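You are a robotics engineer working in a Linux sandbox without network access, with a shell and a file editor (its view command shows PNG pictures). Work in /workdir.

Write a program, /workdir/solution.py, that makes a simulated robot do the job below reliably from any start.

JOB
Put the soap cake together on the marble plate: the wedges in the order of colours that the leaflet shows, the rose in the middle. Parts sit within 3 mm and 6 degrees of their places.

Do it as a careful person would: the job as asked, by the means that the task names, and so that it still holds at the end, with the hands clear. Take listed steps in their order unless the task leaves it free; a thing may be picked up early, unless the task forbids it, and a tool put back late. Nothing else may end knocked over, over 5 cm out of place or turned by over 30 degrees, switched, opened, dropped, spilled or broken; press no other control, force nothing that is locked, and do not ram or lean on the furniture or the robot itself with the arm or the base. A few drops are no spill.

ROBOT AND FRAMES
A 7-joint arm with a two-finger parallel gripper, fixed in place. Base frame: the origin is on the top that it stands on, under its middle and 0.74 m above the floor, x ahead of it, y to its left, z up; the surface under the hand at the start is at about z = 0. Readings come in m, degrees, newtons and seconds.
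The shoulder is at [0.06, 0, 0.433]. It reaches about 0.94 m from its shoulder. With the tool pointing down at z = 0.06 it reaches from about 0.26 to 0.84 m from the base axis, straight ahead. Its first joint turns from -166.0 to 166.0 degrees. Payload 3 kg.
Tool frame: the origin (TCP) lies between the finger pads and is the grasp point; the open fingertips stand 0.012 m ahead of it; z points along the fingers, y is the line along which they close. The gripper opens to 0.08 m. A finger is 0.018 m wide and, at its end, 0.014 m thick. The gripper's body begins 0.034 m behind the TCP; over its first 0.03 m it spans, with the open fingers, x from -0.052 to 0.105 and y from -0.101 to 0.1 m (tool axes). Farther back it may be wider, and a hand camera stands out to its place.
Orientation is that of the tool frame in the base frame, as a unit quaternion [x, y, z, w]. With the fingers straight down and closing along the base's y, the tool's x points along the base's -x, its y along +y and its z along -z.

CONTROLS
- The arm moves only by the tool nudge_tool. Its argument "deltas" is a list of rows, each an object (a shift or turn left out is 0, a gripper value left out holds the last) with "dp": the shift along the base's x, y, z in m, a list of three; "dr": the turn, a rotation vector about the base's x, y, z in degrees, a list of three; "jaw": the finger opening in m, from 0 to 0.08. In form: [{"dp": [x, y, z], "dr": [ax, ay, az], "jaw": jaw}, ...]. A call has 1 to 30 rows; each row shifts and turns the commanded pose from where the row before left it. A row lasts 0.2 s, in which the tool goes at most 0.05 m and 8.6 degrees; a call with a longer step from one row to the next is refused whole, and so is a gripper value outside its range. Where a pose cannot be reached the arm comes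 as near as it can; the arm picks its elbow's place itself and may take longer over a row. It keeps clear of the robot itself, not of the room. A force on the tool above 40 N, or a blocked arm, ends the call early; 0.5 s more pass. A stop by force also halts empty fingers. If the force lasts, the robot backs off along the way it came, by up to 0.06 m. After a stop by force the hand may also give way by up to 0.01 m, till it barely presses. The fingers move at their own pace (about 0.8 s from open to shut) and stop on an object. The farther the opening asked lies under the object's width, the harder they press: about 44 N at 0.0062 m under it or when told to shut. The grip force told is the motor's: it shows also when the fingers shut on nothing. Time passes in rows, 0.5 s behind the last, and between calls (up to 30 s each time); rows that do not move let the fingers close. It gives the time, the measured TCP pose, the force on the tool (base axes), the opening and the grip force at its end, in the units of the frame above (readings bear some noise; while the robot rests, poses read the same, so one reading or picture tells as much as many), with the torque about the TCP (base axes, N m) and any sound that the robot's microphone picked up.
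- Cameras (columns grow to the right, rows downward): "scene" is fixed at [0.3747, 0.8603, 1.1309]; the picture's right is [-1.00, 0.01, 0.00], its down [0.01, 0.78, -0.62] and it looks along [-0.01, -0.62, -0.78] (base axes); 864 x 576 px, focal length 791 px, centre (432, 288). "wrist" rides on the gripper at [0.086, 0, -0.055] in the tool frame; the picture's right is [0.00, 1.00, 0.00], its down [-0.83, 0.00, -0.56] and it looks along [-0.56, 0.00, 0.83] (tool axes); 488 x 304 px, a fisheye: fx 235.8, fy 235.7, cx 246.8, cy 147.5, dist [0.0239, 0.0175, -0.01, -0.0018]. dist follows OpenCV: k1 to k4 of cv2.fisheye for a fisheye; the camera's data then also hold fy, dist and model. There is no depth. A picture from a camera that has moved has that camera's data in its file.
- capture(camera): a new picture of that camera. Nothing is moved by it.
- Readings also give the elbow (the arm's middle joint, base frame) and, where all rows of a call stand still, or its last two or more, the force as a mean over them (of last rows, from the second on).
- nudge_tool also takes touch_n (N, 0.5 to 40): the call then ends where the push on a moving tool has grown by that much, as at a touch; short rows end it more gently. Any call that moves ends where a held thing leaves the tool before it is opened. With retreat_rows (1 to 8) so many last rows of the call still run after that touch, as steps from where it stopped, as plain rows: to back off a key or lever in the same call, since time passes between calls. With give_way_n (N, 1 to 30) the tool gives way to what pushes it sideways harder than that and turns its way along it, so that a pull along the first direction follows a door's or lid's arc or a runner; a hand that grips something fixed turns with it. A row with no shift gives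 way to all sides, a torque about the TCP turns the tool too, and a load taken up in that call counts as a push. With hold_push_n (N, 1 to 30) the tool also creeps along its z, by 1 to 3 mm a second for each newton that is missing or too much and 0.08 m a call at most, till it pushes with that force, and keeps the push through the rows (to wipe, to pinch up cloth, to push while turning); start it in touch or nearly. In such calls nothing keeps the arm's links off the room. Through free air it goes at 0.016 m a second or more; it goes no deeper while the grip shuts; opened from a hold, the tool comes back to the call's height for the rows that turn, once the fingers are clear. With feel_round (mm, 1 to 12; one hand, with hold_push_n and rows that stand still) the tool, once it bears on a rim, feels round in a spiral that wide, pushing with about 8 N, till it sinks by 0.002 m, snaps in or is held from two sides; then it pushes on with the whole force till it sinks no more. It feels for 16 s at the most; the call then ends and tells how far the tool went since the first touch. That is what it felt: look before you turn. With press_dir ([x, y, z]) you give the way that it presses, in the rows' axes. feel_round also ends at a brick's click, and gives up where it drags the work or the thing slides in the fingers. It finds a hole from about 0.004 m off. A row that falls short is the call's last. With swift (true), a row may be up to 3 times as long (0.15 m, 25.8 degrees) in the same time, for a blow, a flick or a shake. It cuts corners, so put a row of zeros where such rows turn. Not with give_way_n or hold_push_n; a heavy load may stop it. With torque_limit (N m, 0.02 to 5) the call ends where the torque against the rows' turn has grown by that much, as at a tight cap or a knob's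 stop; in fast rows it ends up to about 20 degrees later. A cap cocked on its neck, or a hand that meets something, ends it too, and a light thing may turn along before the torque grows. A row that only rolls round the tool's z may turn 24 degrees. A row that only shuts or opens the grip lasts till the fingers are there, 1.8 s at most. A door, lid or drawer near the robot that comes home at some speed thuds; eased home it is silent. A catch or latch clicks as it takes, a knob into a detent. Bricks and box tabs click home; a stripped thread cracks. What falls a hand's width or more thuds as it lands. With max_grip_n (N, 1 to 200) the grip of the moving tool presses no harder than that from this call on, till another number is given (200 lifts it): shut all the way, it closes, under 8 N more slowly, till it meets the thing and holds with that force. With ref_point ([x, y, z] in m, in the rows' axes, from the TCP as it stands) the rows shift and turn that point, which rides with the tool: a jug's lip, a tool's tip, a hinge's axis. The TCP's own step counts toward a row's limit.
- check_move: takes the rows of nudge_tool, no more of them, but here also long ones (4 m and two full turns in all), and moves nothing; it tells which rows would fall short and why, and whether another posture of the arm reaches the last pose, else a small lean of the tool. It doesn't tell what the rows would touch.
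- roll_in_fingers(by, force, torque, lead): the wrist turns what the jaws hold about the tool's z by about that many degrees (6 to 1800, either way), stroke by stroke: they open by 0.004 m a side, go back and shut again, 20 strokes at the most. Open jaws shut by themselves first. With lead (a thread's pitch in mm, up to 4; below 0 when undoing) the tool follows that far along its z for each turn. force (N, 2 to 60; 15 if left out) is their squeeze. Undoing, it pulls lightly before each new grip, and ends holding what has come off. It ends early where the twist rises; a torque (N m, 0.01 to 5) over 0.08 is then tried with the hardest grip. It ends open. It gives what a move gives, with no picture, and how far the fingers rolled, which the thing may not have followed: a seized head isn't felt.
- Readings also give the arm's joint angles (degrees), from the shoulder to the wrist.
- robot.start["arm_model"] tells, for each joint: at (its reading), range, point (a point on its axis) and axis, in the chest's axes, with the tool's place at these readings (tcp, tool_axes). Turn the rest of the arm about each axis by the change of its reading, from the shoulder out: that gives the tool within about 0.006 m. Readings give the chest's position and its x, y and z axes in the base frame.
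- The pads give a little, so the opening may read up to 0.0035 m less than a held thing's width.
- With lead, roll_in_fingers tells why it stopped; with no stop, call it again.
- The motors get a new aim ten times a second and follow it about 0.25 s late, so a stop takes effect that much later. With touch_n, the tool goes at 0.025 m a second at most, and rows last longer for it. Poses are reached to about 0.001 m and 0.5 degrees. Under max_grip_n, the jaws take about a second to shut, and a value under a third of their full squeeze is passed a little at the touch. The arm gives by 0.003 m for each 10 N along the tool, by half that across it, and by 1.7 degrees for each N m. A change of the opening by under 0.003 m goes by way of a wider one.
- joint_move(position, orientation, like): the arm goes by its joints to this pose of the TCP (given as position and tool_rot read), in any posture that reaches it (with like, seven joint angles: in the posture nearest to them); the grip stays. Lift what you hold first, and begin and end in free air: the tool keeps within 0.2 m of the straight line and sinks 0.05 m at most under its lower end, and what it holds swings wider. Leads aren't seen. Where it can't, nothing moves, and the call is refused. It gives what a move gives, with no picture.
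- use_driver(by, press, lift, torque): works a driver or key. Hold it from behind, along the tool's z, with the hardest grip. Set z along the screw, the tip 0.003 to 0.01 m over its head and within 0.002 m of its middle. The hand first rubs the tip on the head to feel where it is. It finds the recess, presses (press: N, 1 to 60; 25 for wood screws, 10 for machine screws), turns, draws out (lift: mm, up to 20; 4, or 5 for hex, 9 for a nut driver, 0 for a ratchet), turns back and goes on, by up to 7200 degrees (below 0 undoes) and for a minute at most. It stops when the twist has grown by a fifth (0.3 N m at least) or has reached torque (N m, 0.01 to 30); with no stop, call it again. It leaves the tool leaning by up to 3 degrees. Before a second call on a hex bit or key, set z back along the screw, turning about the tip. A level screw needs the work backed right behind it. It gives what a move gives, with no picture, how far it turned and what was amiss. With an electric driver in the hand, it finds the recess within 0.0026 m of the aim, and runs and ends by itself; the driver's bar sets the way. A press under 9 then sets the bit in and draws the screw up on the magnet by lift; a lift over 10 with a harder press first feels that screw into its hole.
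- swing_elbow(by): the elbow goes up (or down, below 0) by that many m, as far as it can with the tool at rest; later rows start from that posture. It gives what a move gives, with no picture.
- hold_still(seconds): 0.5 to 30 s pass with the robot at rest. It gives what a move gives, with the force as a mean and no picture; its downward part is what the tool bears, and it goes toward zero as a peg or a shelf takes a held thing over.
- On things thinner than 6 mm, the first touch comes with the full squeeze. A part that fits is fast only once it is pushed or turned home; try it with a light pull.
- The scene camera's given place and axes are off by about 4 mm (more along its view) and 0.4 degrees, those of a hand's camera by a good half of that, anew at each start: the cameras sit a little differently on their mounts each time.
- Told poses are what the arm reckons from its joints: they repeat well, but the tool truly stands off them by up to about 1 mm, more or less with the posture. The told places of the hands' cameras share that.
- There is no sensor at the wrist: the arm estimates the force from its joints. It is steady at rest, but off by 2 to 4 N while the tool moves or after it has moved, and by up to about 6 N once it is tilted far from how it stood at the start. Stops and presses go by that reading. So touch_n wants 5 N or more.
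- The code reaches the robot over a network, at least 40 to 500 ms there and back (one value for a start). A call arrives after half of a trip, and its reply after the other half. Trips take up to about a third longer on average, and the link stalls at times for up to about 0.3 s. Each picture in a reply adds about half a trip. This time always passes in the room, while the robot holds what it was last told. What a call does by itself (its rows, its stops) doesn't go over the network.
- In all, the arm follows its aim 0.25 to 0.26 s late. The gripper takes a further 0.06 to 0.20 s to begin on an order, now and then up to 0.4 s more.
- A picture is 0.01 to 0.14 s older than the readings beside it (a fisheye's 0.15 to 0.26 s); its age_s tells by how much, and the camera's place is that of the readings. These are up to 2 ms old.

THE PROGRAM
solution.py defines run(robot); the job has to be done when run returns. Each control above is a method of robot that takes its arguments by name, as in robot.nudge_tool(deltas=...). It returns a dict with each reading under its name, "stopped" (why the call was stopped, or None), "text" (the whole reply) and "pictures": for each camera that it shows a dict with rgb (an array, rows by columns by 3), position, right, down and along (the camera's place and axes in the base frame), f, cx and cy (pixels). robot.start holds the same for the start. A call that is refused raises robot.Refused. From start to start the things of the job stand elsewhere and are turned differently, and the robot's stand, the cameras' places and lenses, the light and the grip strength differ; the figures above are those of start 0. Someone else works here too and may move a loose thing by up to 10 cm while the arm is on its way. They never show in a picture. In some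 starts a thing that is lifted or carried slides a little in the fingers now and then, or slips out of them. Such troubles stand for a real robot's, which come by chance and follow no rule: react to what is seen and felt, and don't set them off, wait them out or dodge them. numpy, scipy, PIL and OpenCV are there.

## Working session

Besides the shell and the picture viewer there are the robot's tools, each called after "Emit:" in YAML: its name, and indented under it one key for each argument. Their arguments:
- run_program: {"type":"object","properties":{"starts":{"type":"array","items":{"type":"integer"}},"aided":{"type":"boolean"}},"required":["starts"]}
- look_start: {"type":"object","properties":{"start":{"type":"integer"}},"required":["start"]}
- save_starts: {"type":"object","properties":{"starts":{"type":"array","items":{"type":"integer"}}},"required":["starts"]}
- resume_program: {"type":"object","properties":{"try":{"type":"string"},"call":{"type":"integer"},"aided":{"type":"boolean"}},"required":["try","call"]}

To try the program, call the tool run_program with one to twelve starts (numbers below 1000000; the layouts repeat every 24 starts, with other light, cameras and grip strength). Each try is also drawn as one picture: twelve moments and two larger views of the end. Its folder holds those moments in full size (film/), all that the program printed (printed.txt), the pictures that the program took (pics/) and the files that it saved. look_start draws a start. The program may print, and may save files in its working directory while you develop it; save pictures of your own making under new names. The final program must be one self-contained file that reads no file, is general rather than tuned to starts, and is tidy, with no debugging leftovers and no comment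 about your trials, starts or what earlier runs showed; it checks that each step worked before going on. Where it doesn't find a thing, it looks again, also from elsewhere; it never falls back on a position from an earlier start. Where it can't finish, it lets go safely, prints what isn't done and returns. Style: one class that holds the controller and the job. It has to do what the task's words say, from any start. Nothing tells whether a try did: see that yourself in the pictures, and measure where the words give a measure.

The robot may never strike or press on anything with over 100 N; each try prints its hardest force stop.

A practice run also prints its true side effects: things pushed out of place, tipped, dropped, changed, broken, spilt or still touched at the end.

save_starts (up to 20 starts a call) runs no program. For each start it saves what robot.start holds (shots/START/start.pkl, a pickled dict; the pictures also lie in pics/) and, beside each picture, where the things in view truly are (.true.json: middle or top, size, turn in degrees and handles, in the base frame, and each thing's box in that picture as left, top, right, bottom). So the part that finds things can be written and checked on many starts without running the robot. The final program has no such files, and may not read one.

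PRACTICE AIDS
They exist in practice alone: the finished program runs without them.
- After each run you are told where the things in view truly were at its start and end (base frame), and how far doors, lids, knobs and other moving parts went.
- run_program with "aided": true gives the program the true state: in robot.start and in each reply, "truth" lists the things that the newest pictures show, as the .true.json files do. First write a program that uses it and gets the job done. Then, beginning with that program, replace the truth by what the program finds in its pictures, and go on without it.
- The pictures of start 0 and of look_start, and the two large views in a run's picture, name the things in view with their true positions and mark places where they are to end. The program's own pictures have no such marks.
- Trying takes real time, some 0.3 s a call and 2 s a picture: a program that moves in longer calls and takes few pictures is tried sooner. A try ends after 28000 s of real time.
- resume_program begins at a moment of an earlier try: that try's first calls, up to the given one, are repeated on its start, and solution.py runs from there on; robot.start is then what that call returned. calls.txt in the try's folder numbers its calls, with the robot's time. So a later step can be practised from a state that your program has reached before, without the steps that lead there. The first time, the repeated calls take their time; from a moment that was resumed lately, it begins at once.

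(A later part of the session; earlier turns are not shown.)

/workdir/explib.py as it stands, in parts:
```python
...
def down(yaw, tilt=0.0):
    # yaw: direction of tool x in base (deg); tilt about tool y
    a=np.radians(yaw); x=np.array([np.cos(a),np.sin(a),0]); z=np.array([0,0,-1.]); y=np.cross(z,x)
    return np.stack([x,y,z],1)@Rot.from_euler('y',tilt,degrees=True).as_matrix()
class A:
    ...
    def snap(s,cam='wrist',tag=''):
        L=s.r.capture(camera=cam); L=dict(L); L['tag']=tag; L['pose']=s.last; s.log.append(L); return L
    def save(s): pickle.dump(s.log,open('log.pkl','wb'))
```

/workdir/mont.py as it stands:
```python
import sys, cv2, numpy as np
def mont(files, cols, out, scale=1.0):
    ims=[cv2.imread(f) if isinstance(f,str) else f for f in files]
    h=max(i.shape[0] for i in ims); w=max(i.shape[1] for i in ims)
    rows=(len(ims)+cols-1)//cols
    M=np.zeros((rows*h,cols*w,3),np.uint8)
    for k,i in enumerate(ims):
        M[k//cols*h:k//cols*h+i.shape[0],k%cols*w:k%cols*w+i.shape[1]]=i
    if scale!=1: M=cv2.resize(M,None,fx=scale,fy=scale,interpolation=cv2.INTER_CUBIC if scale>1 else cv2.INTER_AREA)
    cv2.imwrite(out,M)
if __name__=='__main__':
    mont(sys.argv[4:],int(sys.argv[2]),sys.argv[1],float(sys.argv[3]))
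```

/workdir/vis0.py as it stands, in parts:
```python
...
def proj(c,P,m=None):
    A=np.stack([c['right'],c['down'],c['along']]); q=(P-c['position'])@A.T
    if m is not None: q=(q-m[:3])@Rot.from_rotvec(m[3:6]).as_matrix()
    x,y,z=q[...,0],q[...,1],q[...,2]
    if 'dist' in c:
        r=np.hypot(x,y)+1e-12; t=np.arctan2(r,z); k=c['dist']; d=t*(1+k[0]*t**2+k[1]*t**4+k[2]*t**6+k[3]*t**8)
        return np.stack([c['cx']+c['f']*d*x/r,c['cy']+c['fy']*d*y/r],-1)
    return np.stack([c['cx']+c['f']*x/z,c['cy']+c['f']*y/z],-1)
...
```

View /workdir/v/a.png

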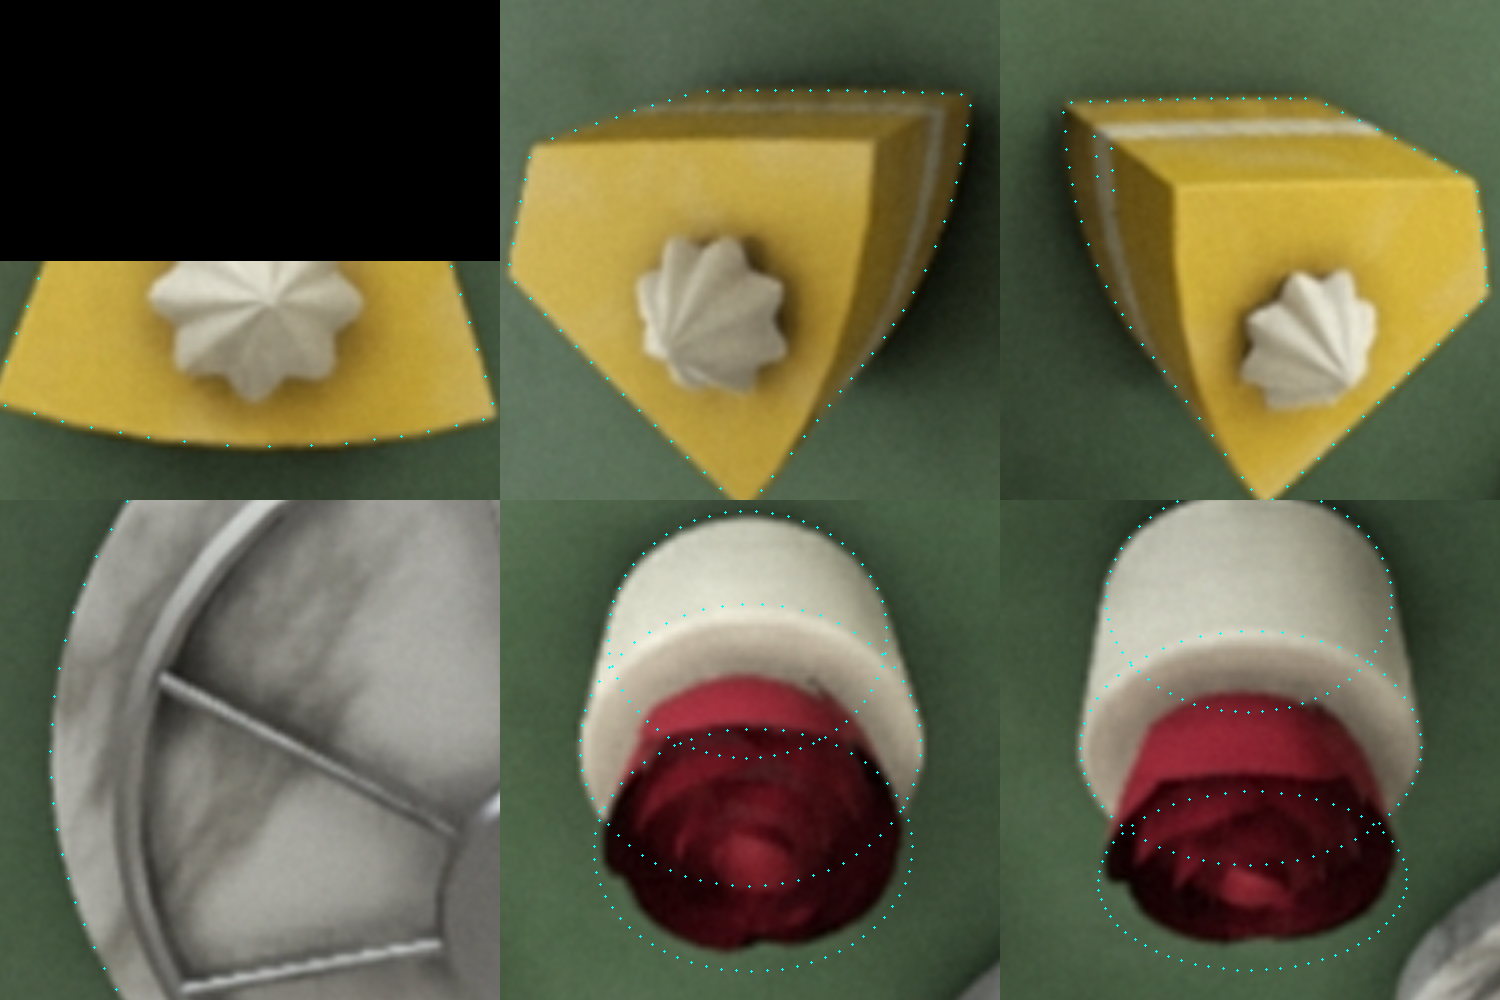

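```bash
cd /workdir; cat > kin0.py <<'E'
import numpy as np
from scipy.spatial.transform import Rotation as Rot
class K:
    def __init__(s,start):
        m=start['arm_model']; s.at=np.array(m['at']); s.rng=np.array(m['range']); c=np.array(start['chest position'])
        s.pt=np.array(m['point'])+c; s.ax=np.array(m['axis']); s.ax/=np.linalg.norm(s.ax,axis=1)[:,None]; s.tcp=np.array(m['tcp'])+c; s.R0=Rot.from_matrix(np.array(m['tool_axes']).T).as_matrix()
    def fk(s,q):
        n=len(q); R=np.tile(np.eye(3),(n,1,1)); t=np.zeros((n,3)); P=[];A=[]
        for i in range(7):
            P.append(R@s.pt[i]+t); A.append(R@s.ax[i])
            r=Rot.from_rotvec(np.radians(q[:,i]-s.at[i])[:,None]*s.ax[i]).as_matrix()
            R=R@r; t=P[-1]-R@s.pt[i]
        return R@s.tcp+t,R@s.R0,np.stack(P,1),np.stack(A,1)
    def ik(s,p,Rt,q,it=100,m=3):
        q=q.copy()
        for _ in range(it):
            x,R,P,A=s.fk(q); e=np.concatenate([p-x,.2*Rot.from_matrix(Rt@R.transpose(0,2,1)).as_rotvec()],1)
            J=np.concatenate([np.cross(A,x[:,None]-P),.2*A],2).transpose(0,2,1)
            d=(J.transpose(0,2,1)@np.linalg.solve(J@J.transpose(0,2,1)+1e-4*np.eye(6),e[...,None]))[...,0]
            d=np.degrees(d); d/=np.maximum(1,np.abs(d).max(1)/15)[:,None]; q=np.clip(q+d,s.rng[:,0]+m,s.rng[:,1]-m)
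        return q,np.linalg.norm(e,axis=1)
E
cat > t2.py <<'E'
from kin0 import *; from explib import down; import pickle
k=K(pickle.load(open('shots/0/start.pkl','rb')))
log=pickle.load(open('runs/004_start10/log.pkl','rb'))
q=np.array([l['pose']['joint angles'] for l in log]); x=np.array([l['pose']['position'] for l in log])
e=k.fk(q)[0]-x; print(np.round(e.mean(0)*1e3,1),np.round(np.abs(e).max(0)*1e3,1))
for z in[.025,.035,.045]:
  for t in range(0,60,10):
    d=np.arange(.7,.9,.002); p=np.stack([d+.06,0*d,0*d+z],1); R=np.tile(down(0,-t),(len(d),1,1))
    q,e=k.ik(p,R,np.tile([0,60,0,60,0,60,-180.],(len(d),1))); i=np.where(e<3e-4)[0].max(); print(z,t,round(d[i],3),np.round(q[i]),R[0][:,2].round(2),np.round(q[i-3]))
rng=np.random.default_rng(0)
for t in [0,15,30,45]:
  for d in [.12,.15,.18,.21,.24]:
    n=200; q0=rng.uniform(k.rng[:,0],k.rng[:,1],(n,7)); q0[:,0]*=.7; q0[0]=[0,20,0,160,0,0,0]
    q,e=k.ik(np.tile([d+.06,0,.035],(n,1)),np.tile(down(0,t),(n,1,1)),q0); ok=e<3e-4
    mg=np.minimum(q-k.rng[:,0],k.rng[:,1]-q).min(1); i=np.argmax(mg*ok); print(t,d,ok.sum(),ok[0],np.round(q[0]),np.round(q[i]),down(0,t)[:,2].round(2))
E
python3 t2.py
```

```text
[ 0.1 -0.   0. ] [1.3 1.2 0.7]
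0.025 0 0.778 [   0.   89.   -0.   32.    0.   59. -180.] [ 0.  0. -1.] [   0.   83.    0.   42.    0.   54. -180.]
0.025 10 0.744 [   0.   87.   -0.   33.    0.   70. -180.] [-0.17  0.   -0.98] [   0.   82.    0.   43.    0.   65. -180.]
0.025 20 0.708 [   0.   90.   -0.   27.    0.   83. -180.] [-0.34  0.   -0.94] [   0.   82.    0.   41.    0.   77. -180.]Traceback (most recent call last):
  File "/workdir/t2.py", line 9, in <module>
    q,e=k.ik(p,R,np.tile([0,60,0,60,0,60,-180.],(len(d),1))); i=np.where(e<3e-4)[0].max(); print(z,t,round(d[i],3),np.round(q[i]),R[0][:,2].round(2),np.round(q[i-3]))
                                                                ~~~~~~~~~~~~~~~~~~~~~~~^^
    return umr_maximum(a, axis, None, out, keepdims, initial, where)
ValueError: zero-size array to reduction operation maximum which has no identity
```

```bash
cd /workdir; sed -i 's/down(0,-t)/down(0,t)/; s/np.tile(down(0,t),(n,1,1))/np.tile(down(0,-t),(n,1,1))/; s/,down(0,t)\[:,2\]/,down(0,-t)[:,2]/; s/for t in range(0,60,10)/for t in [0,20,30,40,45]/' t2.py; python3 t2.py
```

```text
[ 0.1 -0.   0. ] [1.3 1.2 0.7]
0.025 0 0.778 [   0.   89.   -0.   32.    0.   59. -180.] [ 0.  0. -1.] [   0.   83.    0.   42.    0.   54. -180.]
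0.025 20 0.83 [   0.   93.   -0.   31.    0.   36. -180.] [ 0.34  0.   -0.94] [   0.   87.    0.   42.    0.   31. -180.]
0.025 30 0.844 [   0.   94.    0.   34.    0.   22. -180.] [ 0.5   0.   -0.87] [   0.   89.    0.   43.    0.   18. -180.]
0.025 40 0.848 [  -0.   95.    0.   38.    0.    8. -180.] [ 0.64  0.   -0.77] [  -0.   91.    0.   45.    0.    4. -180.]
0.025 45 0.846 [  -0.   95.    0.   40.    0.    0. -180.] [ 0.71  0.   -0.71] [  -0.   92.    0.   46.    0.   -3. -180.]
0.035 0 0.782 [   0.   91.   -0.   27.    0.   62. -180.] [ 0.  0. -1.] [   0.   83.    0.   41.    0.   56. -180.]
0.035 20 0.834 [   0.   93.   -0.   28.    0.   38. -180.] [ 0.34  0.   -0.94] [   0.   87.    0.   41.    0.   32. -180.]
0.035 30 0.848 [   0.   93.    0.   34.    0.   23. -180.] [ 0.5   0.   -0.87] [   0.   88.    0.   43.    0.   19. -180.]
0.035 40 0.854 [  -0.   95.    0.   36.    0.   10. -180.] [ 0.64  0.   -0.77] [  -0.   91.    0.   43.    0.    6. -180.]
0.035 45 0.852 [  -0.   95.    0.   38.    0.    2. -180.] [ 0.71  0.   -0.71] [  -0.   92.    0.   45.    0.   -2. -180.]
0.045 0 0.784 [   0.   88.   -0.   31.    0.   62. -180.] [ 0.  0. -1.] [   0.   82.    0.   42.    0.   56. -180.]
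0.045 20 0.836 [   0.   90.    0.   34.    0.   37. -180.] [ 0.34  0.   -0.94] [   0.   85.    0.   43.    0.   32. -180.]
0.045 30 0.852 [   0.   92.    0.   34.    0.   24. -180.] [ 0.5   0.   -0.87] [   0.   87.    0.   43.    0.   20. -180.]
0.045 40 0.858 [  -0.   94.    0.   36.    0.   10. -180.] [ 0.64  0.   -0.77] [  -0.   90.    0.   44.    0.    6. -180.]
0.045 45 0.858 [  -0.   95.    0.   36.    0.    3. -180.] [ 0.71  0.   -0.71] [  -0.   91.    0.   44.    0.   -0. -180.]
0 0.12 37 False [-57.  71.  35. 171.  31. -30. 116.] [ -54.   42.   19.  165. -154.   29.  -63.] [ 0.  0. -1.]
0 0.15 69 False [-55.  67.  39. 171.  37. -30. 116.] [ 44.  40. -17. 161. 151.  23.  57.] [ 0.  0. -1.]
0 0.18 92 False [-51.  63.  42. 171.  42. -30. 116.] [ 37.  39. -15. 157. 148.  18.  56.] [ 0.  0. -1.]
0 0.21 95 False [-47.  60.  43. 168.  47. -30. 116.] [ -34.   39.   14.  154. -142.   14.  -60.] [ 0.  0. -1.]
0 0.24 103 False [-43.  56.  42. 163.  51. -30. 116.] [ 32.  39. -13. 150. 135.  12.  66.] [ 0.  0. -1.]
15 0.12 62 False [-40.  59.  37. 171.  57. -30. 116.] [ 23.  41.  -1. 158. 133.   8.  68.] [-0.26  0.   -0.97]
15 0.15 95 False [-33.  54.  37. 166.  65. -30. 116.] [  -7.   42.   -6.  151. -140.   -2.  -52.] [-0.26  0.   -0.97]
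15 0.18 88 True [ 16.  39.   4. 156. 104.   3.  95.] [  0.  43.  11. 147. 138.  -8.  52.] [-0.26  0.   -0.97]
15 0.21 107 True [ 29.  37.  -7. 157.  89.  10. 112.] [   5.   44.  -13.  141. -145.  -13.  -41.] [-0.26  0.   -0.97]
15 0.24 90 False [ 52.  42. -28. 154.  87.  25. 116.] [ -62.   46.   35.  154.  -91.   33. -118.] [-0.26  0.   -0.97]
30 0.12 85 False [ 67.  48. -30. 163.  89.  41. 116.] [-11.  52.  18. 144. 142. -20.  43.] [-0.5   0.   -0.87]
30 0.15 85 False [ 80.  57. -41. 159.  89.  55. 116.] [  99.  -58. -138.  159.  -89.   56. -125.] [-0.5   0.   -0.87]
30 0.18 73 False [ 87.  66. -48. 156.  89.  66. 116.] [  93.  -66. -132.  156.  -89.   66. -126.] [-0.5   0.   -0.87]
30 0.21 67 False [ 90.  75. -53. 152.  89.  75. 116.] [ -92.   77.   53.  152.  -90.   78. -127.] [-0.5   0.   -0.87]
30 0.24 73 False [ 91.  82. -56. 148.  89.  82. 116.] [  96.  -72. -127.  148.  -84.   72. -128.] [-0.5   0.   -0.87]
45 0.12 66 False [100.  83. -48. 155.  89.  93. 116.] [ -96.   79.   47.  155.  -87.   87. -127.] [-0.71  0.   -0.71]
45 0.15 68 False [101.  91. -51. 151.  89. 100. 116.] [ -84.   71.   47.  151.  -77.   77. -129.] [-0.71  0.   -0.71]
45 0.18 70 False [100.  96. -55. 146.  88. 105. 116.] [  99.  -72. -131.  147.  -74.   78. -131.] [-0.71  0.   -0.71]
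45 0.21 75 False [ 95.  96. -57. 142.  85. 105. 116.] [ -66.   60.   44.  144.  -61.   65. -137.] [-0.71  0.   -0.71]
45 0.24 76 False [ 91.  96. -60. 137.  83. 104. 116.] [ -67.   64.   48.  139.  -61.   70. -137.] [-0.71  0.   -0.71]
```

```bash
cd /workdir; cat explib.py kin0.py > solution.py; cat >> solution.py <<'E'
def run(robot):
    a=A(robot); k=K(robot.start)
    def jm(p,R,q0,tag=''):
        q,e=k.ik(np.array([p]),R[None],np.array([q0],float)); t0=a.last['clock']
        try: L=robot.joint_move(position=list(p),orientation=Rot.from_matrix(R).as_quat().tolist(),like=q[0].tolist())
        except robot.Refused as x: print('refused',p,np.round(q[0]),e,x); return
        a.last=L; a.p=np.array(p); a.R=R
        print('jm',p,np.round(q[0]),np.round(e,4),'->',L['position'],L['joint angles'],L['stopped'],round(L['clock']-t0,1),[x for x in L['text'].split('\n') if ':' not in x or x.split(':')[0] not in robot.start][:3]); return L
    def ck(p,R):
        dr=Rot.from_matrix(R@a.R.T).as_rotvec(degrees=True)
        print('ck',p,np.round(R[:,2],2),np.round(R[:,0],2),robot.check_move(deltas=[dict(dp=(np.array(p)-a.p).tolist(),dr=dr.tolist())])['text'])
    jm([.4,0,.35],down(180),[0,0,0,140,0,40,0])
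    jm([.35,.55,.6],down(180),[60,0,0,100,0,40,60]); a.snap('scene','hand')
    jm([.35,.55,.6],down(90),[60,0,0,100,0,40,-200]); a.snap('scene','hand')
    jm([.35,.5,.65],down(180)@Rot.from_euler('x',-38,degrees=True).as_matrix(),[60,0,0,100,0,40,60]); a.snap('scene','hand')
    jm([.35,.5,.65],down(270)@Rot.from_euler('y',-38,degrees=True).as_matrix(),[60,0,0,100,0,40,-30]); a.snap('scene','hand')
    jm([.35,.1,.3],down(180),[0,0,0,140,0,40,0]); a.snap('wrist','m')
    jm([.33,.15,.22],down(180,30),[0,0,0,140,0,40,0]); a.snap('wrist','m')
    jm([.33,-.1,.22],down(180,30),[0,0,0,140,0,40,0]); a.snap('wrist','m')
    jm([.36,.05,.15],down(0),[0,0,0,140,0,40,-180]); a.snap('wrist','m'); a.snap('scene','m')
    for t in [0,20,35,50]:
        ck([.185,.058,.038],down(0,-t)); ck([.185,.058,.038],down(180,t-2*t))
    ck([.1,.17,.06],down(0)); ck([.24,.0,.035],down(0));ck([.26,.0,.035],down(90)); ck([.26,.0,.035],down(180))
    jm([.3,.05,.15],down(0),[44,40,-17,161,151,23,57]); a.snap('scene','m')
    jm([.26,.058,.12],down(0,-35),[80,57,-41,159,89,55,116]); a.snap('scene','m')
    jm([.26,.058,.12],down(0,-35),[-11,52,18,144,142,-20,43]); a.snap('scene','m')
    jm([.26,.058,.12],down(0,-35),[-67,60,44,150,-70,65,-130]); a.snap('scene','m'); a.snap('wrist','m')
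    ck([.19,.058,.038],down(0,-35))
    a.save()
E
```

```text
(no output)
```

Emit:
run_program:
  starts: [0]

```text
start 0: the program ran to its end; ended at 52 s after 40 calls; force stops 0; side effects: none; picture: runs/005_start0/film.png
truly, at the start (base frame, m): marble plate middle [0.397, 0.016, 0.012], turned -135.0 degrees; pink soap wedge middle [0.181, 0.058, 0.029], turned 64.0 degrees; purple soap wedge middle [0.57, 0.097, 0.029], turned -139.0 degrees; yellow soap wedge middle [0.292, 0.192, 0.029], turned 123.0 degrees; black soap wedge middle [0.676, 0.275, 0.029], turned -78.0 degrees; pink soap wedge middle [0.478, 0.152, 0.029], turned 134.0 degrees; purple soap wedge middle [0.168, -0.177, 0.029], turned 58.0 degrees; yellow soap wedge middle [0.768, 0.063, 0.029], turned -96.0 degrees; black soap wedge middle [0.271, -0.226, 0.029], turned 153.0 degrees; soap rose middle [0.43, 0.297, 0.036], turned 18.0 degrees; soap cake leaflet middle [0.555, -0.139, 0.133], turned -133.0 degrees
truly, at the end (base frame, m): marble plate middle [0.397, 0.016, 0.012], turned -135.0 degrees; pink soap wedge middle [0.181, 0.058, 0.029], turned 64.0 degrees; purple soap wedge middle [0.57, 0.097, 0.029], turned -139.0 degrees; yellow soap wedge middle [0.292, 0.192, 0.029], turned 123.0 degrees; black soap wedge middle [0.676, 0.275, 0.029], turned -78.0 degrees; pink soap wedge middle [0.478, 0.152, 0.029], turned 134.0 degrees; purple soap wedge middle [0.168, -0.177, 0.029], turned 58.0 degrees; yellow soap wedge middle [0.768, 0.063, 0.029], turned -96.0 degrees; black soap wedge middle [0.271, -0.226, 0.029], turned 153.0 degrees; soap rose middle [0.43, 0.297, 0.036], turned 18.0 degrees; soap cake leaflet middle [0.555, -0.139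, 0.133], turned -133.0 degrees
 [ 0.  0. -1.] [1. 0. 0.] would fall short: row 1 (row 1: the arm would meet the robot's body; short by 0.018 m and 0.0 degrees; no clear posture reaches the last pose from here; it does with the tool turned by [-21.0, 21.0, 0.0] degrees about the base axes)
ck [0.185, 0.058, 0.038] [ 0.  0. -1.] [-1.  0.  0.] would fall short: row 1 (row 1: the arm would meet the robot's body; short by 0.082 m and 71.0 degrees; no clear posture reaches the last pose from here)
ck [0.185, 0.058, 0.038] [-0.34  0.   -0.94] [ 0.94  0.   -0.34] every row is in reach
ck [0.185, 0.058, 0.038] [ 0.34 -0.   -0.94] [-0.94  0.   -0.34] would fall short: row 1 (row 1: the arm would meet the robot's body; short by 0.094 m and 82.0 degrees; no clear posture reaches the last pose from here)
ck [0.185, 0.058, 0.038] [-0.57  0.   -0.82] [ 0.82  0.   -0.57] every row is in reach
ck [0.185, 0.058, 0.038] [ 0.57 -0.   -0.82] [-0.82  0.   -0.57] would fall short: row 1 (row 1: the arm would meet the robot's body; short by 0.099 m and 85.0 degrees; no clear posture reaches the last pose from here)
ck [0.185, 0.058, 0.038] [-0.77  0.   -0.64] [ 0.64  0.   -0.77] every row is in reach
ck [0.185, 0.058, 0.038] [ 0.77 -0.   -0.64] [-0.64  0.   -0.77] would fall short: row 1 (row 1: the arm would meet the robot's body; short by 0.098 m and 85.0 degrees; no clear posture reaches the last pose from here)
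ck [0.1, 0.17, 0.06] [ 0.  0. -1.] [1. 0. 0.] would fall short: row 1 (row 1: the arm would meet the robot's body; short by 0.083 m and 0.0 degrees; no clear posture reaches the last pose from here)
ck [0.24, 0.0, 0.035] [ 0.  0. -1.] [1. 0. 0.] every row is in reach
ck [0.26, 0.0, 0.035] [ 0.  0. -1.] [0. 1. 0.] every row is in reach
ck [0.26, 0.0, 0.035] [ 0.  0. -1.] [-1.  0.  0.] every row is in reach
jm [0.3, 0.05, 0.15] [-14.  17.  39. 157. 131. -14.  72.] [0.] -> [0.3003, 0.05, 0.1503] [-13.3, 17.1, 38.4, 156.9, 131.3, -14.2, 71.6] None 8.2 []
jm [0.26, 0.058, 0.12] [117.  96. -70. 156.  87. 114. 116.] [0.0661] -> [0.2603, 0.058, 0.1199] [-88.4, 74.7, 66.8, 157.2, -72.9, 82.5, -119.9] None 5.8 []
jm [0.26, 0.058, 0.12] [-14.  45.  27. 132. 161. -30.  28.] [0.0682] -> [0.2605, 0.0577, 0.1199] [-40.1, 20.3, 42.2, 163.7, -17.9, 38.0, -157.7] None 2.6 []
jm [0.26, 0.058, 0.12] [ -77.   51.   63.  159.  -59.   61. -128.] [0.] -> [0.2597, 0.0576, 0.1201] [-76.5, 49.9, 63.1, 159.5, -58.1, 59.7, -129.2] None 2.0 []
ck [0.19, 0.058, 0.038] [-0.57  0.   -0.82] [ 0.82  0.   -0.57] every row is in reach
```

```bash
cd /workdir; head -9 runs/005_start0/printed.txt | cut -c1-250; cat > t3.py <<'E'
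from vis0 import *; from mont import mont; import itertools
log=pickle.load(open('runs/005_start0/log.pkl','rb'))
B=[(-.032,.032,-.102,.102,-.10,-.034),(-.052,-.03,-.025,.025,-.09,-.034),(.065,.105,-.022,.022,-.08,-.034),(-.01,.01,.04,.055,-.01,.012),(-.01,.01,-.055,-.04,-.01,.012),(-.011,.011,.042,.067,-.04,-.01),(-.011,.011,-.067,-.042,-.04,-.01)]
def box(im,c,b,R,p,s,col=(0,255,0)):
    V=np.array(list(itertools.product(b[:2],b[2:4],b[4:])))
    for i in range(8):
        for j in (1,2,4):
            if not i&j:
                q=(proj(c,np.linspace(V[i],V[i|j],20)@R.T+p)+.5)*s-.5; cv2.polylines(im,[np.round(q*16).astype(np.int32)],False,col,1,cv2.LINE_AA,4)
out=[]
for l in log:
    p=np.array(l['pose']['position']); R=Rot.from_quat(l['pose']['tool_rot']).as_matrix()
    if l['tag']=='hand':
        c=l['pictures']['scene']; s=1.2; im=cv2.resize(c['rgb'][...,::-1],None,fx=s,fy=s)
        for b in B: box(im,c,b,R,p,s)
        u,v=(proj(c,p-R[:,2]*.07)*s).astype(int); im=cv2.copyMakeBorder(im,300,300,300,300,0); out.append(im[v+118:v+482,u+8:u+593])
for l in log:
    p=np.array(l['pose']['position']); R=Rot.from_quat(l['pose']['tool_rot']).as_matrix()
    if l['tag']=='m' and 'wrist' in l['pictures']:
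        c=l['pictures']['wrist']; s=1.2; im=cv2.resize(c['rgb'][...,::-1],None,fx=s,fy=s); im=(255*(im/255)**.6).astype(np.uint8)
        box(im,c,(-.195,.15,-.135,.21,.075,.1),np.eye(3),np.zeros(3),s,(0,0,255))
        for b in B[3:]: box(im,c,b,R,p,s)
        out.append(im)
mont(out,3,'v/a.png')
E
python3 t3.py
```

```text
jm [0.4, 0, 0.35] [  0. -31.   0. 162.  -0.  49.  -0.] [0.] -> [0.4002, 0.0001, 0.3499] [0.2, -31.0, -0.2, 162.0, 0.0, 48.8, -0.1] None 1.9 []
jm [0.35, 0.55, 0.6] [61. 13.  1. 77. -0. 90. 62.] [0.] -> [0.3495, 0.5502, 0.6003] [58.4, 12.7, 4.6, 77.2, -1.2, 90.1, 62.9] None 3.2 []
jm [0.35, 0.55, 0.6] [  55.   13.    9.   77.   -2.   90. -206.] [0.0022] -> [0.3497, 0.5503, 0.5998] [50.2, 12.9, 14.2, 77.4, -3.1, 89.9, -206.1] None 7.3 []
jm [0.35, 0.5, 0.65] [ 59. -14.  -4. 114.  26.  50.  44.] [0.] -> [0.3505, 0.4996, 0.65] [57.0, -14.0, -1.8, 113.7, 26.7, 50.9, 43.5] None 6.9 []
jm [0.35, 0.5, 0.65] [ 59. -14.  -4. 114.  26.  50. -46.] [0.] -> [0.3501, 0.5, 0.65] [60.2, -13.9, -4.5, 113.6, 25.4, 50.8, -45.6] None 3.1 []
jm [0.35, 0.1, 0.3] [ 12. -31.   9. 171.   7.  41.  14.] [0.] -> [0.35, 0.0996, 0.3002] [11.8, -31.5, 8.9, 170.7, 7.0, 40.6, 14.3] None 2.6 []
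jm [0.33, 0.15, 0.22] [ 13.  -0.  11. 154.  14.  55.  13.] [0.] -> [0.3298, 0.1498, 0.2203] [15.0, -0.3, 8.7, 153.8, 14.2, 55.0, 12.3] None 1.9 []
jm [0.33, -0.1, 0.22] [ -9.  -2.  -7. 157. -10.  55.  -8.] [0.] -> [0.3302, -0.1, 0.2197] [-5.5, -2.6, -11.0, 156.7, -10.2, 55.1, -8.3] None 1.6 []
jm [0.36, 0.05, 0.15] [   7.    7.    1.  171.   -3.    2. -168.] [0.001] -> [0.3603, 0.0496, 0.1499] [7.9, 6.7, 0.7, 171.1, -2.7, 1.9, -168.6] None 4.8 []
```

View /workdir/v/a.png

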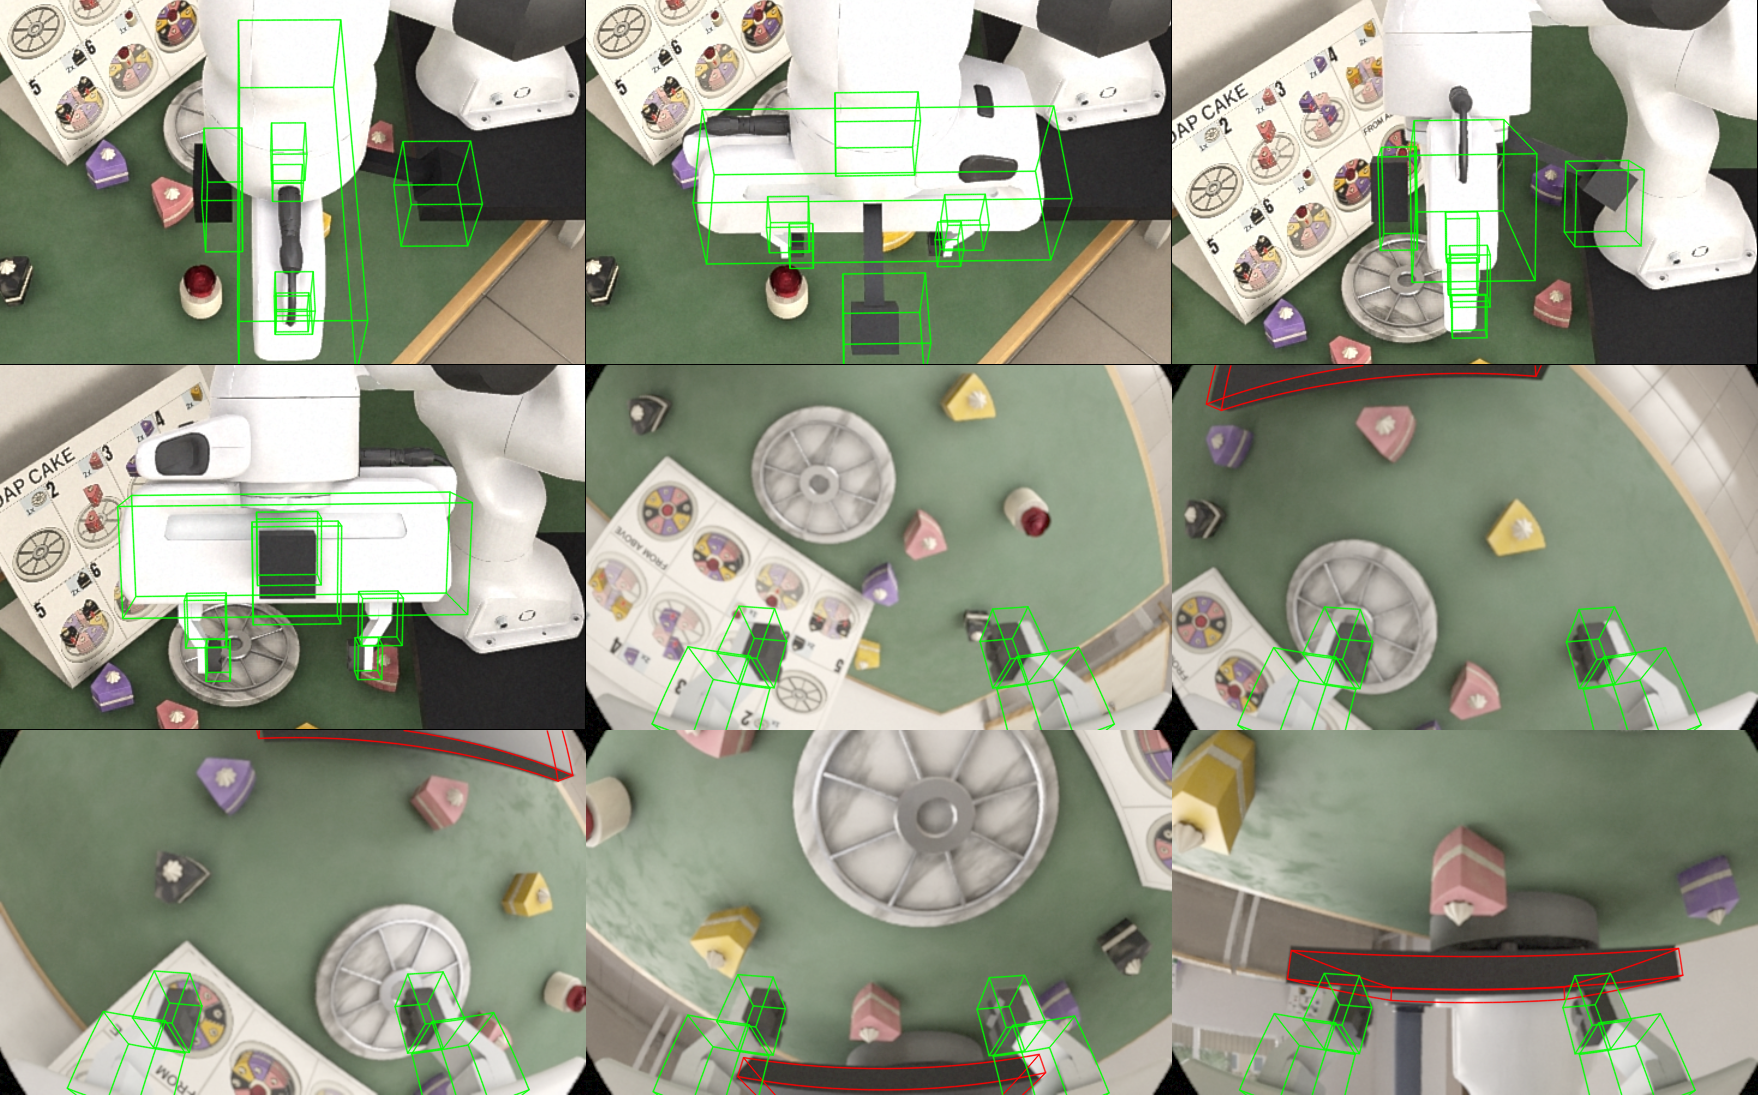

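Emit:
save_starts:
  starts: [24,25,26,27,28,29,30,31,32,33,34,35,48,49,50,51,52,53,54,55]

```text
shots/24: start.pkl, pics/000_scene.true.json, pics/000_wrist.true.json
shots/25: start.pkl, pics/000_scene.true.json, pics/000_wrist.true.json
shots/26: start.pkl, pics/000_scene.true.json, pics/000_wrist.true.json
shots/27: start.pkl, pics/000_scene.true.json, pics/000_wrist.true.json
shots/28: start.pkl, pics/000_scene.true.json, pics/000_wrist.true.json
shots/29: start.pkl, pics/000_scene.true.json, pics/000_wrist.true.json
shots/30: start.pkl, pics/000_scene.true.json, pics/000_wrist.true.json
shots/31: start.pkl, pics/000_scene.true.json, pics/000_wrist.true.json
shots/32: start.pkl, pics/000_scene.true.json, pics/000_wrist.true.json
shots/33: start.pkl, pics/000_scene.true.json, pics/000_wrist.true.json
shots/34: start.pkl, pics/000_scene.true.json, pics/000_wrist.true.json
shots/35: start.pkl, pics/000_scene.true.json, pics/000_wrist.true.json
shots/48: start.pkl, pics/000_scene.true.json, pics/000_wrist.true.json
shots/49: start.pkl, pics/000_scene.true.json, pics/000_wrist.true.json
shots/50: start.pkl, pics/000_scene.true.json, pics/000_wrist.true.json
shots/51: start.pkl, pics/000_scene.true.json, pics/000_wrist.true.json
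shots/52: start.pkl, pics/000_scene.true.json, pics/000_wrist.true.json
shots/53: start.pkl, pics/000_scene.true.json, pics/000_wrist.true.json
shots/54: start.pkl, pics/000_scene.true.json, pics/000_wrist.true.json
shots/55: start.pkl, pics/000_scene.true.json, pics/000_wrist.true.json
```

Emit:
save_starts:
  starts: [56,57,58,59,72,73,74,75,76,77,78,79,80,81,82,83]

```text
shots/56: start.pkl, pics/000_scene.true.json, pics/000_wrist.true.json
shots/57: start.pkl, pics/000_scene.true.json, pics/000_wrist.true.json
shots/58: start.pkl, pics/000_scene.true.json, pics/000_wrist.true.json
shots/59: start.pkl, pics/000_scene.true.json, pics/000_wrist.true.json
shots/72: start.pkl, pics/000_scene.true.json, pics/000_wrist.true.json
shots/73: start.pkl, pics/000_scene.true.json, pics/000_wrist.true.json
shots/74: start.pkl, pics/000_scene.true.json, pics/000_wrist.true.json
shots/75: start.pkl, pics/000_scene.true.json, pics/000_wrist.true.json
shots/76: start.pkl, pics/000_scene.true.json, pics/000_wrist.true.json
shots/77: start.pkl, pics/000_scene.true.json, pics/000_wrist.true.json
shots/78: start.pkl, pics/000_scene.true.json, pics/000_wrist.true.json
shots/79: start.pkl, pics/000_scene.true.json, pics/000_wrist.true.json
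shots/80: start.pkl, pics/000_scene.true.json, pics/000_wrist.true.json
shots/81: start.pkl, pics/000_scene.true.json, pics/000_wrist.true.json
shots/82: start.pkl, pics/000_scene.true.json, pics/000_wrist.true.json
shots/83: start.pkl, pics/000_scene.true.json, pics/000_wrist.true.json
```

```bash
cd /workdir; python3 mont.py v/a.png 6 0.33 shots/{24,25,26,27,28,29,30,31,32,33,34,35,48,49,50,51,52,53,54,55,56,57,58,59,72,73,74,75,76,77,78,79,80,81,82,83}/pics/000_scene.png
```

```text
(no output)
```

View /workdir/v/a.png

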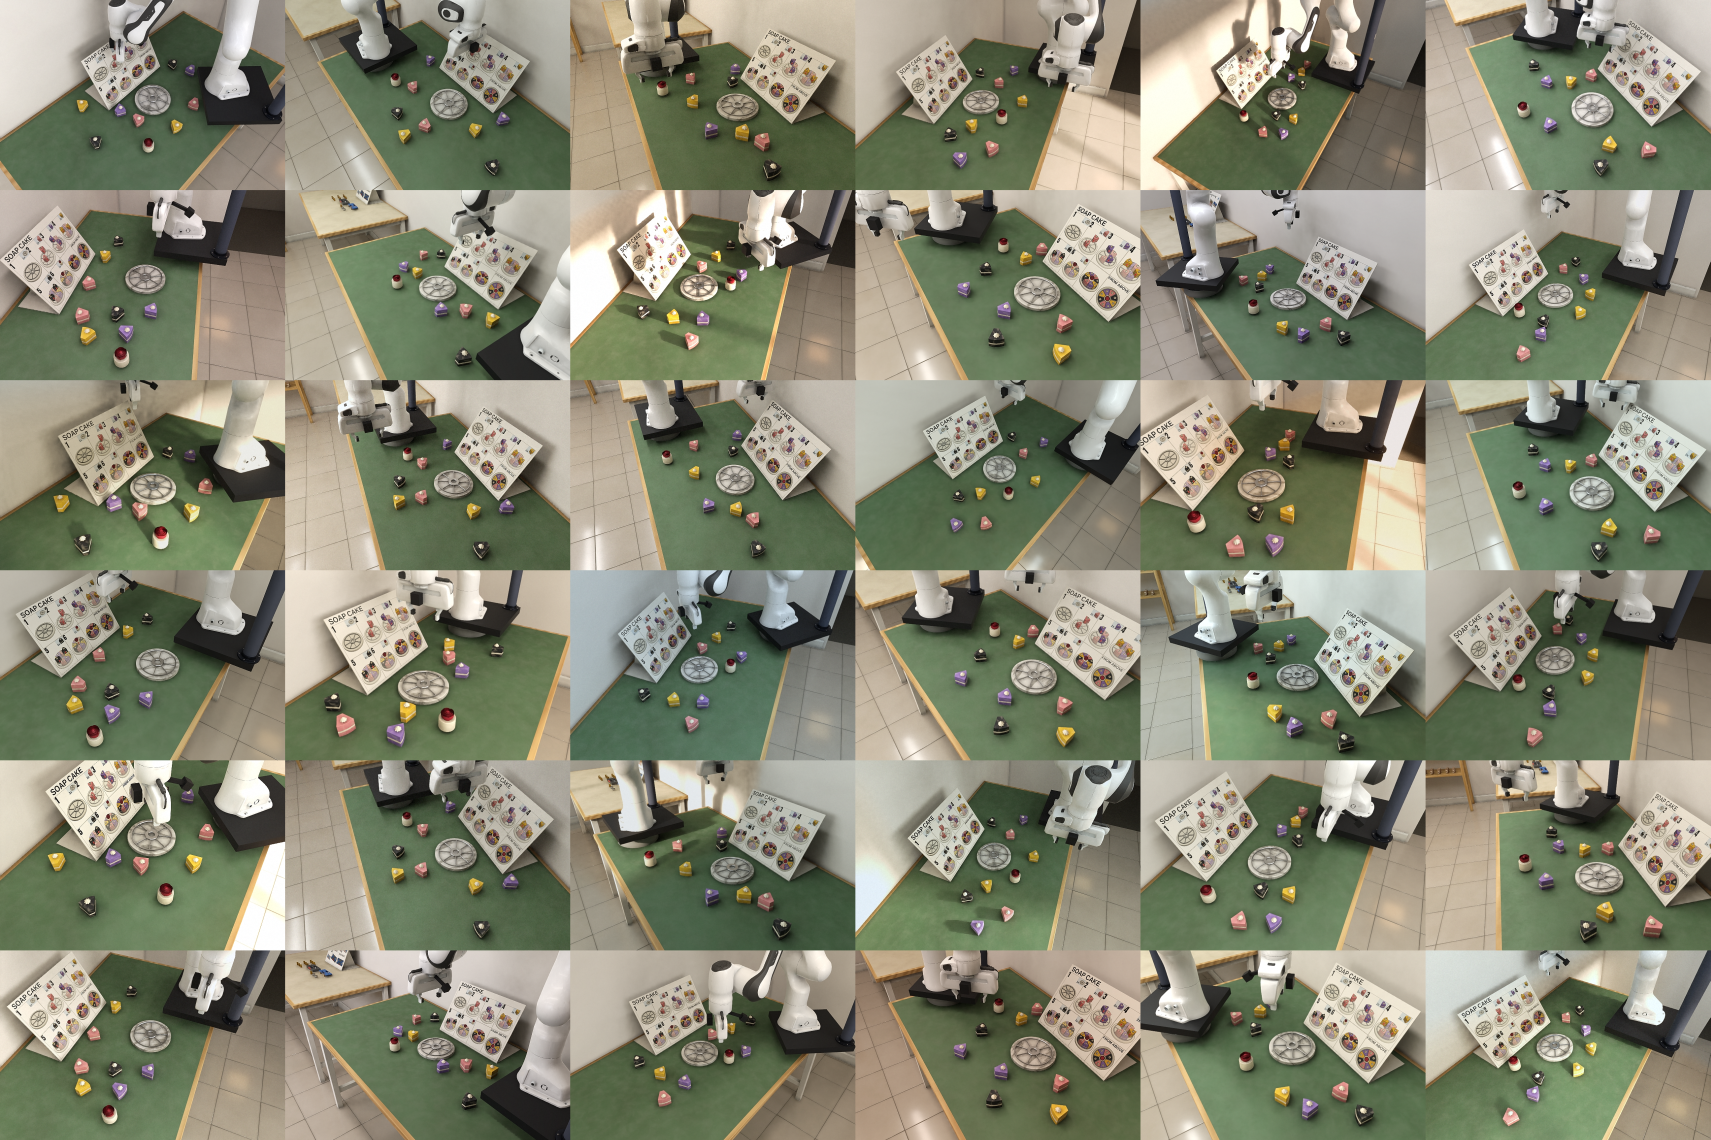

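```bash
cd /workdir; cat > data.py <<'E'
import json,pickle,os,numpy as np
IDS=sorted(int(x) for x in os.listdir('/workdir/shots'))
def load(i):
    s=pickle.load(open(f'/workdir/shots/{i}/start.pkl','rb'))
    t=json.load(open(f'/workdir/shots/{i}/pics/000_scene.true.json'))['things']
    for x in json.load(open(f'/workdir/shots/{i}/pics/000_wrist.true.json'))['things']:
        if not any(y['centre']==x['centre'] for y in t): t.append(x)
    return s,t
E
cat > t4.py <<'E'
from data import *
for i in sorted(IDS,key=lambda i:(i%24,i)):
    s,t=load(i); P=t[0]; L=[x for x in t if 'leaf' in x['name']]
    d=sorted(round(float(np.hypot(x['centre'][0]-.06,x['centre'][1])),3) for x in t if 'wedge' in x['name'] or 'rose' in x['name'])
    print(i,P['centre'][:2],P['yaw'],len(d),d[0],d[-1],L and (L[0]['centre'],L[0]['yaw']),s['chest position'][2], s['arm_model']['point'][0])
E
python3 t4.py
```

```text
0 [0.397, 0.016] -135.0 9 0.134 0.711 ([0.555, -0.139, 0.133], -133.0) 0.433 [0.06, 0.0, 0.0]
24 [0.397, 0.016] -135.0 9 0.134 0.711 ([0.555, -0.139, 0.133], -133.0) 0.4329 [0.06, 0.0, 0.0]
48 [0.397, 0.016] -135.0 9 0.134 0.711 ([0.555, -0.139, 0.133], -133.0) 0.433 [0.06, 0.0, 0.0]
72 [0.397, 0.016] -135.0 9 0.134 0.711 ([0.555, -0.138, 0.133], -133.0) 0.433 [0.06, 0.0, 0.0]
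1 [0.542, 0.135] -4.0 9 0.195 0.85 [] 0.4332 [0.06, 0.0, 0.0]
25 [0.542, 0.135] -4.0 9 0.195 0.85 ([0.507, 0.367, 0.133], 1.0) 0.4331 [0.06, 0.0, 0.0]
49 [0.542, 0.135] -4.0 9 0.195 0.85 [] 0.4331 [0.06, 0.0, 0.0]
73 [0.542, 0.135] -4.0 9 0.195 0.85 ([0.507, 0.367, 0.133], 1.0) 0.4332 [0.06, 0.0, 0.0]
2 [0.547, 0.239] 14.0 9 0.219 0.859 ([0.533, 0.484, 0.133], 0.0) 0.433 [0.06, 0.0, 0.0]
26 [0.547, 0.239] 14.0 9 0.219 0.859 [] 0.4329 [0.06, 0.0, 0.0]
50 [0.547, 0.239] 14.0 9 0.219 0.859 ([0.533, 0.484, 0.133], 0.0) 0.433 [0.06, 0.0, 0.0]
74 [0.547, 0.239] 14.0 9 0.219 0.859 ([0.533, 0.484, 0.133], 0.0) 0.433 [0.06, 0.0, 0.0]
3 [0.43, -0.303] -177.0 9 0.237 0.794 ([0.457, -0.542, 0.133], -180.0) 0.433 [0.06, 0.0, 0.0]
27 [0.43, -0.303] -177.0 9 0.237 0.794 [] 0.433 [0.06, 0.0, 0.0]
51 [0.43, -0.303] -177.0 9 0.237 0.794 ([0.457, -0.542, 0.133], -180.0) 0.433 [0.06, 0.0, 0.0]
75 [0.43, -0.303] -177.0 9 0.237 0.794 [] 0.4329 [0.06, 0.0, 0.0]
4 [0.247, 0.45] -88.0 9 0.205 0.782 ([0.527, 0.45, 0.133], -90.0) 0.4329 [0.06, 0.0, 0.0]
28 [0.247, 0.45] -88.0 9 0.205 0.781 ([0.527, 0.45, 0.133], -90.0) 0.4329 [0.06, 0.0, 0.0]
52 [0.247, 0.45] -88.0 9 0.205 0.782 ([0.527, 0.45, 0.133], -90.0) 0.4328 [0.06, 0.0, 0.0]
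76 [0.247, 0.45] -88.0 9 0.205 0.782 [] 0.4329 [0.06, 0.0, 0.0]
5 [0.459, 0.396] 43.0 9 0.215 0.858 ([0.264, 0.585, 0.133], 45.0) 0.4328 [0.06, 0.0, 0.0]
29 [0.459, 0.396] 43.0 9 0.215 0.858 ([0.264, 0.585, 0.133], 45.0) 0.4329 [0.06, 0.0, 0.0]
53 [0.459, 0.396] 43.0 9 0.215 0.858 ([0.264, 0.585, 0.133], 45.0) 0.433 [0.06, 0.0, 0.0]
77 [0.459, 0.396] 43.0 9 0.215 0.858 [] 0.4332 [0.06, 0.0, 0.0]
6 [0.166, 0.321] 129.0 9 0.32 0.756 [] 0.4332 [0.06, 0.0, 0.0]
30 [0.166, 0.321] 129.0 9 0.32 0.756 [] 0.4331 [0.06, 0.0, 0.0]
54 [0.166, 0.321] 129.0 9 0.32 0.756 ([0.568, 0.396, 0.133], -90.0) 0.433 [0.06, 0.0, 0.0]
78 [0.166, 0.321] 129.0 9 0.32 0.756 [] 0.4328 [0.06, 0.0, 0.0]
7 [0.571, 0.072] 179.0 9 0.197 0.812 ([0.507, -0.174, 0.133], -180.0) 0.4329 [0.06, 0.0, 0.0]
31 [0.571, 0.072] 179.0 9 0.197 0.812 ([0.507, -0.174, 0.133], -180.0) 0.433 [0.06, 0.0, 0.0]
55 [0.571, 0.072] 179.0 9 0.197 0.812 ([0.507, -0.174, 0.133], -180.0) 0.4329 [0.06, 0.0, 0.0]
79 [0.571, 0.072] 179.0 9 0.197 0.812 ([0.507, -0.174, 0.133], -180.0) 0.4329 [0.06, 0.0, 0.0]
8 [0.561, 0.103] -135.0 9 0.237 0.82 ([0.709, -0.114, 0.133], -135.0) 0.4332 [0.06, 0.0, 0.0]
32 [0.561, 0.103] -135.0 9 0.237 0.82 [] 0.4329 [0.06, 0.0, 0.0]
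56 [0.561, 0.103] -135.0 9 0.237 0.82 ([0.709, -0.114, 0.133], -135.0) 0.4333 [0.06, 0.0, 0.0]
80 [0.561, 0.103] -135.0 9 0.237 0.82 [] 0.4329 [0.06, 0.0, 0.0]
9 [0.351, 0.529] 55.0 9 0.32 0.86 ([0.214, 0.74, 0.133], 43.0) 0.4329 [0.06, 0.0, 0.0]
33 [0.351, 0.53] 55.0 9 0.32 0.86 [] 0.4331 [0.06, 0.0, 0.0]
57 [0.351, 0.529] 55.0 9 0.32 0.86 ([0.214, 0.74, 0.133], 43.0) 0.4328 [0.06, 0.0, 0.0]
81 [0.351, 0.529] 55.0 9 0.32 0.86 [] 0.433 [0.06, 0.0, 0.0]
10 [0.506, -0.04] 34.0 9 0.179 0.799 ([0.739, 0.052, 0.133], -47.0) 0.433 [0.06, 0.0, 0.0]
34 [0.506, -0.04] 34.0 9 0.179 0.799 ([0.739, 0.052, 0.133], -47.0) 0.4331 [0.06, 0.0, 0.0]
58 [0.506, -0.04] 34.0 9 0.179 0.799 [] 0.433 [0.06, 0.0, 0.0]
82 [0.506, -0.04] 34.0 9 0.179 0.799 ([0.739, 0.052, 0.133], -47.0) 0.433 [0.06, 0.0, 0.0]
11 [0.336, 0.407] -28.0 9 0.291 0.843 [] 0.4329 [0.06, 0.0, 0.0]
35 [0.336, 0.407] -29.0 9 0.291 0.844 [] 0.4329 [0.06, 0.0, 0.0]
59 [0.336, 0.407] -29.0 9 0.291 0.844 ([0.581, 0.457, 0.133], -91.0) 0.4331 [0.06, 0.0, 0.0]
83 [0.336, 0.407] -28.0 9 0.291 0.843 ([0.581, 0.457, 0.133], -91.0) 0.433 [0.06, 0.0, 0.0]
```

```bash
cd /workdir; cat > t5.py <<'E'
from data import *; from vis0 import *; from mont import mont
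col={'pink':(160,120,255),'purple':(220,60,140),'yellow':(0,200,230),'black':(0,0,0),'rose':(0,0,200),'marble':(160,160,160),'table':(0,140,0)}
ims=[np.full((560,560,3),255,np.uint8) for _ in range(3)]; rng=np.random.default_rng(0); tabs=[]
pts=[]
for i in IDS:
    s,T=load(i)
    for cam in ['scene','wrist']:
        c=s['pictures'][cam]; im=cv2.GaussianBlur(c['rgb'].astype(np.float32),(0,0),.7)+6
        g=(im[...,1]>1.08*im[...,0])&(im[...,1]>1.08*im[...,2])
        if g.mean()<.05: continue
        tab=np.median(im[g],0); tabs.append(tab); sm=[('table',im[g][rng.integers(g.sum(),size=60)])]
        for t in T:
            k=t['name'].split()[0]; k='rose' if 'rose' in t['name'] else k
            if k not in col: continue
            q=proj(c,np.array(t['centre'])+[0,0,{'rose':.025,'marble':.005}.get(k,0)])
            if not(15<q[0]<im.shape[1]-15 and 15<q[1]<(im.shape[0]-15 if cam=='scene' else 190)): continue
            r=c['f']*.013/np.linalg.norm(c['position']-t['centre'])*(4 if k=='marble' else 1); P=(q+rng.uniform(-r,r,(12,2))).round().astype(int); sm.append((k,im[np.clip(P[:,1],0,im.shape[0]-1),np.clip(P[:,0],0,im.shape[1]-1)]))
        for k,v in sm:
            for x in v: pts.append((k,x,tab))
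tabs=np.array(tabs); print(np.percentile(np.log(tabs[:,0]/tabs[:,1]),[0,10,50,90,100]),np.percentile(np.log(tabs[:,2]/tabs[:,1]),[0,10,50,90,100]),np.percentile(tabs[:,1],[0,10,50,90,100]))
ref=np.median(tabs/tabs[:,1:2],0); print(ref)
for j in rng.permutation(len(pts)):
    k,x,tab=pts[j]; y=x/tab*ref
    for m,z in zip(ims,[x,y]): cv2.circle(m,(int(200+200*np.log(z[0]/z[1])),int(180-200*np.log(z[2]/z[1]))),1,col[k],-1)
    cv2.circle(ims[2],(int(200+200*np.log(y[0]*y[2]/y[1]**2)/2),int(250-150*np.log(y.max()))),1,col[k],-1)
for m,oy in zip(ims,[180,180,250]):
    for d in range(-4,5): cv2.line(m,(200+100*d,0),(200+100*d,560),(200,200,200) if d else (0,0,0)); cv2.line(m,(0,oy+(100 if oy==180 else 75)*d),(560,oy+(100 if oy==180 else 75)*d),(200,200,200) if d else (0,0,0))
mont(ims,3,'v/a.png')
E
python3 t5.py
```

```text
[-0.3439635  -0.22756401 -0.17809182 -0.12877595 -0.09931297] [-0.45238483 -0.3831052  -0.31465    -0.26536915 -0.21907791] [ 76.10507202  94.28205872 109.24074936 130.50515747 150.78775024]
[0.8368657  1.         0.73004436]
```

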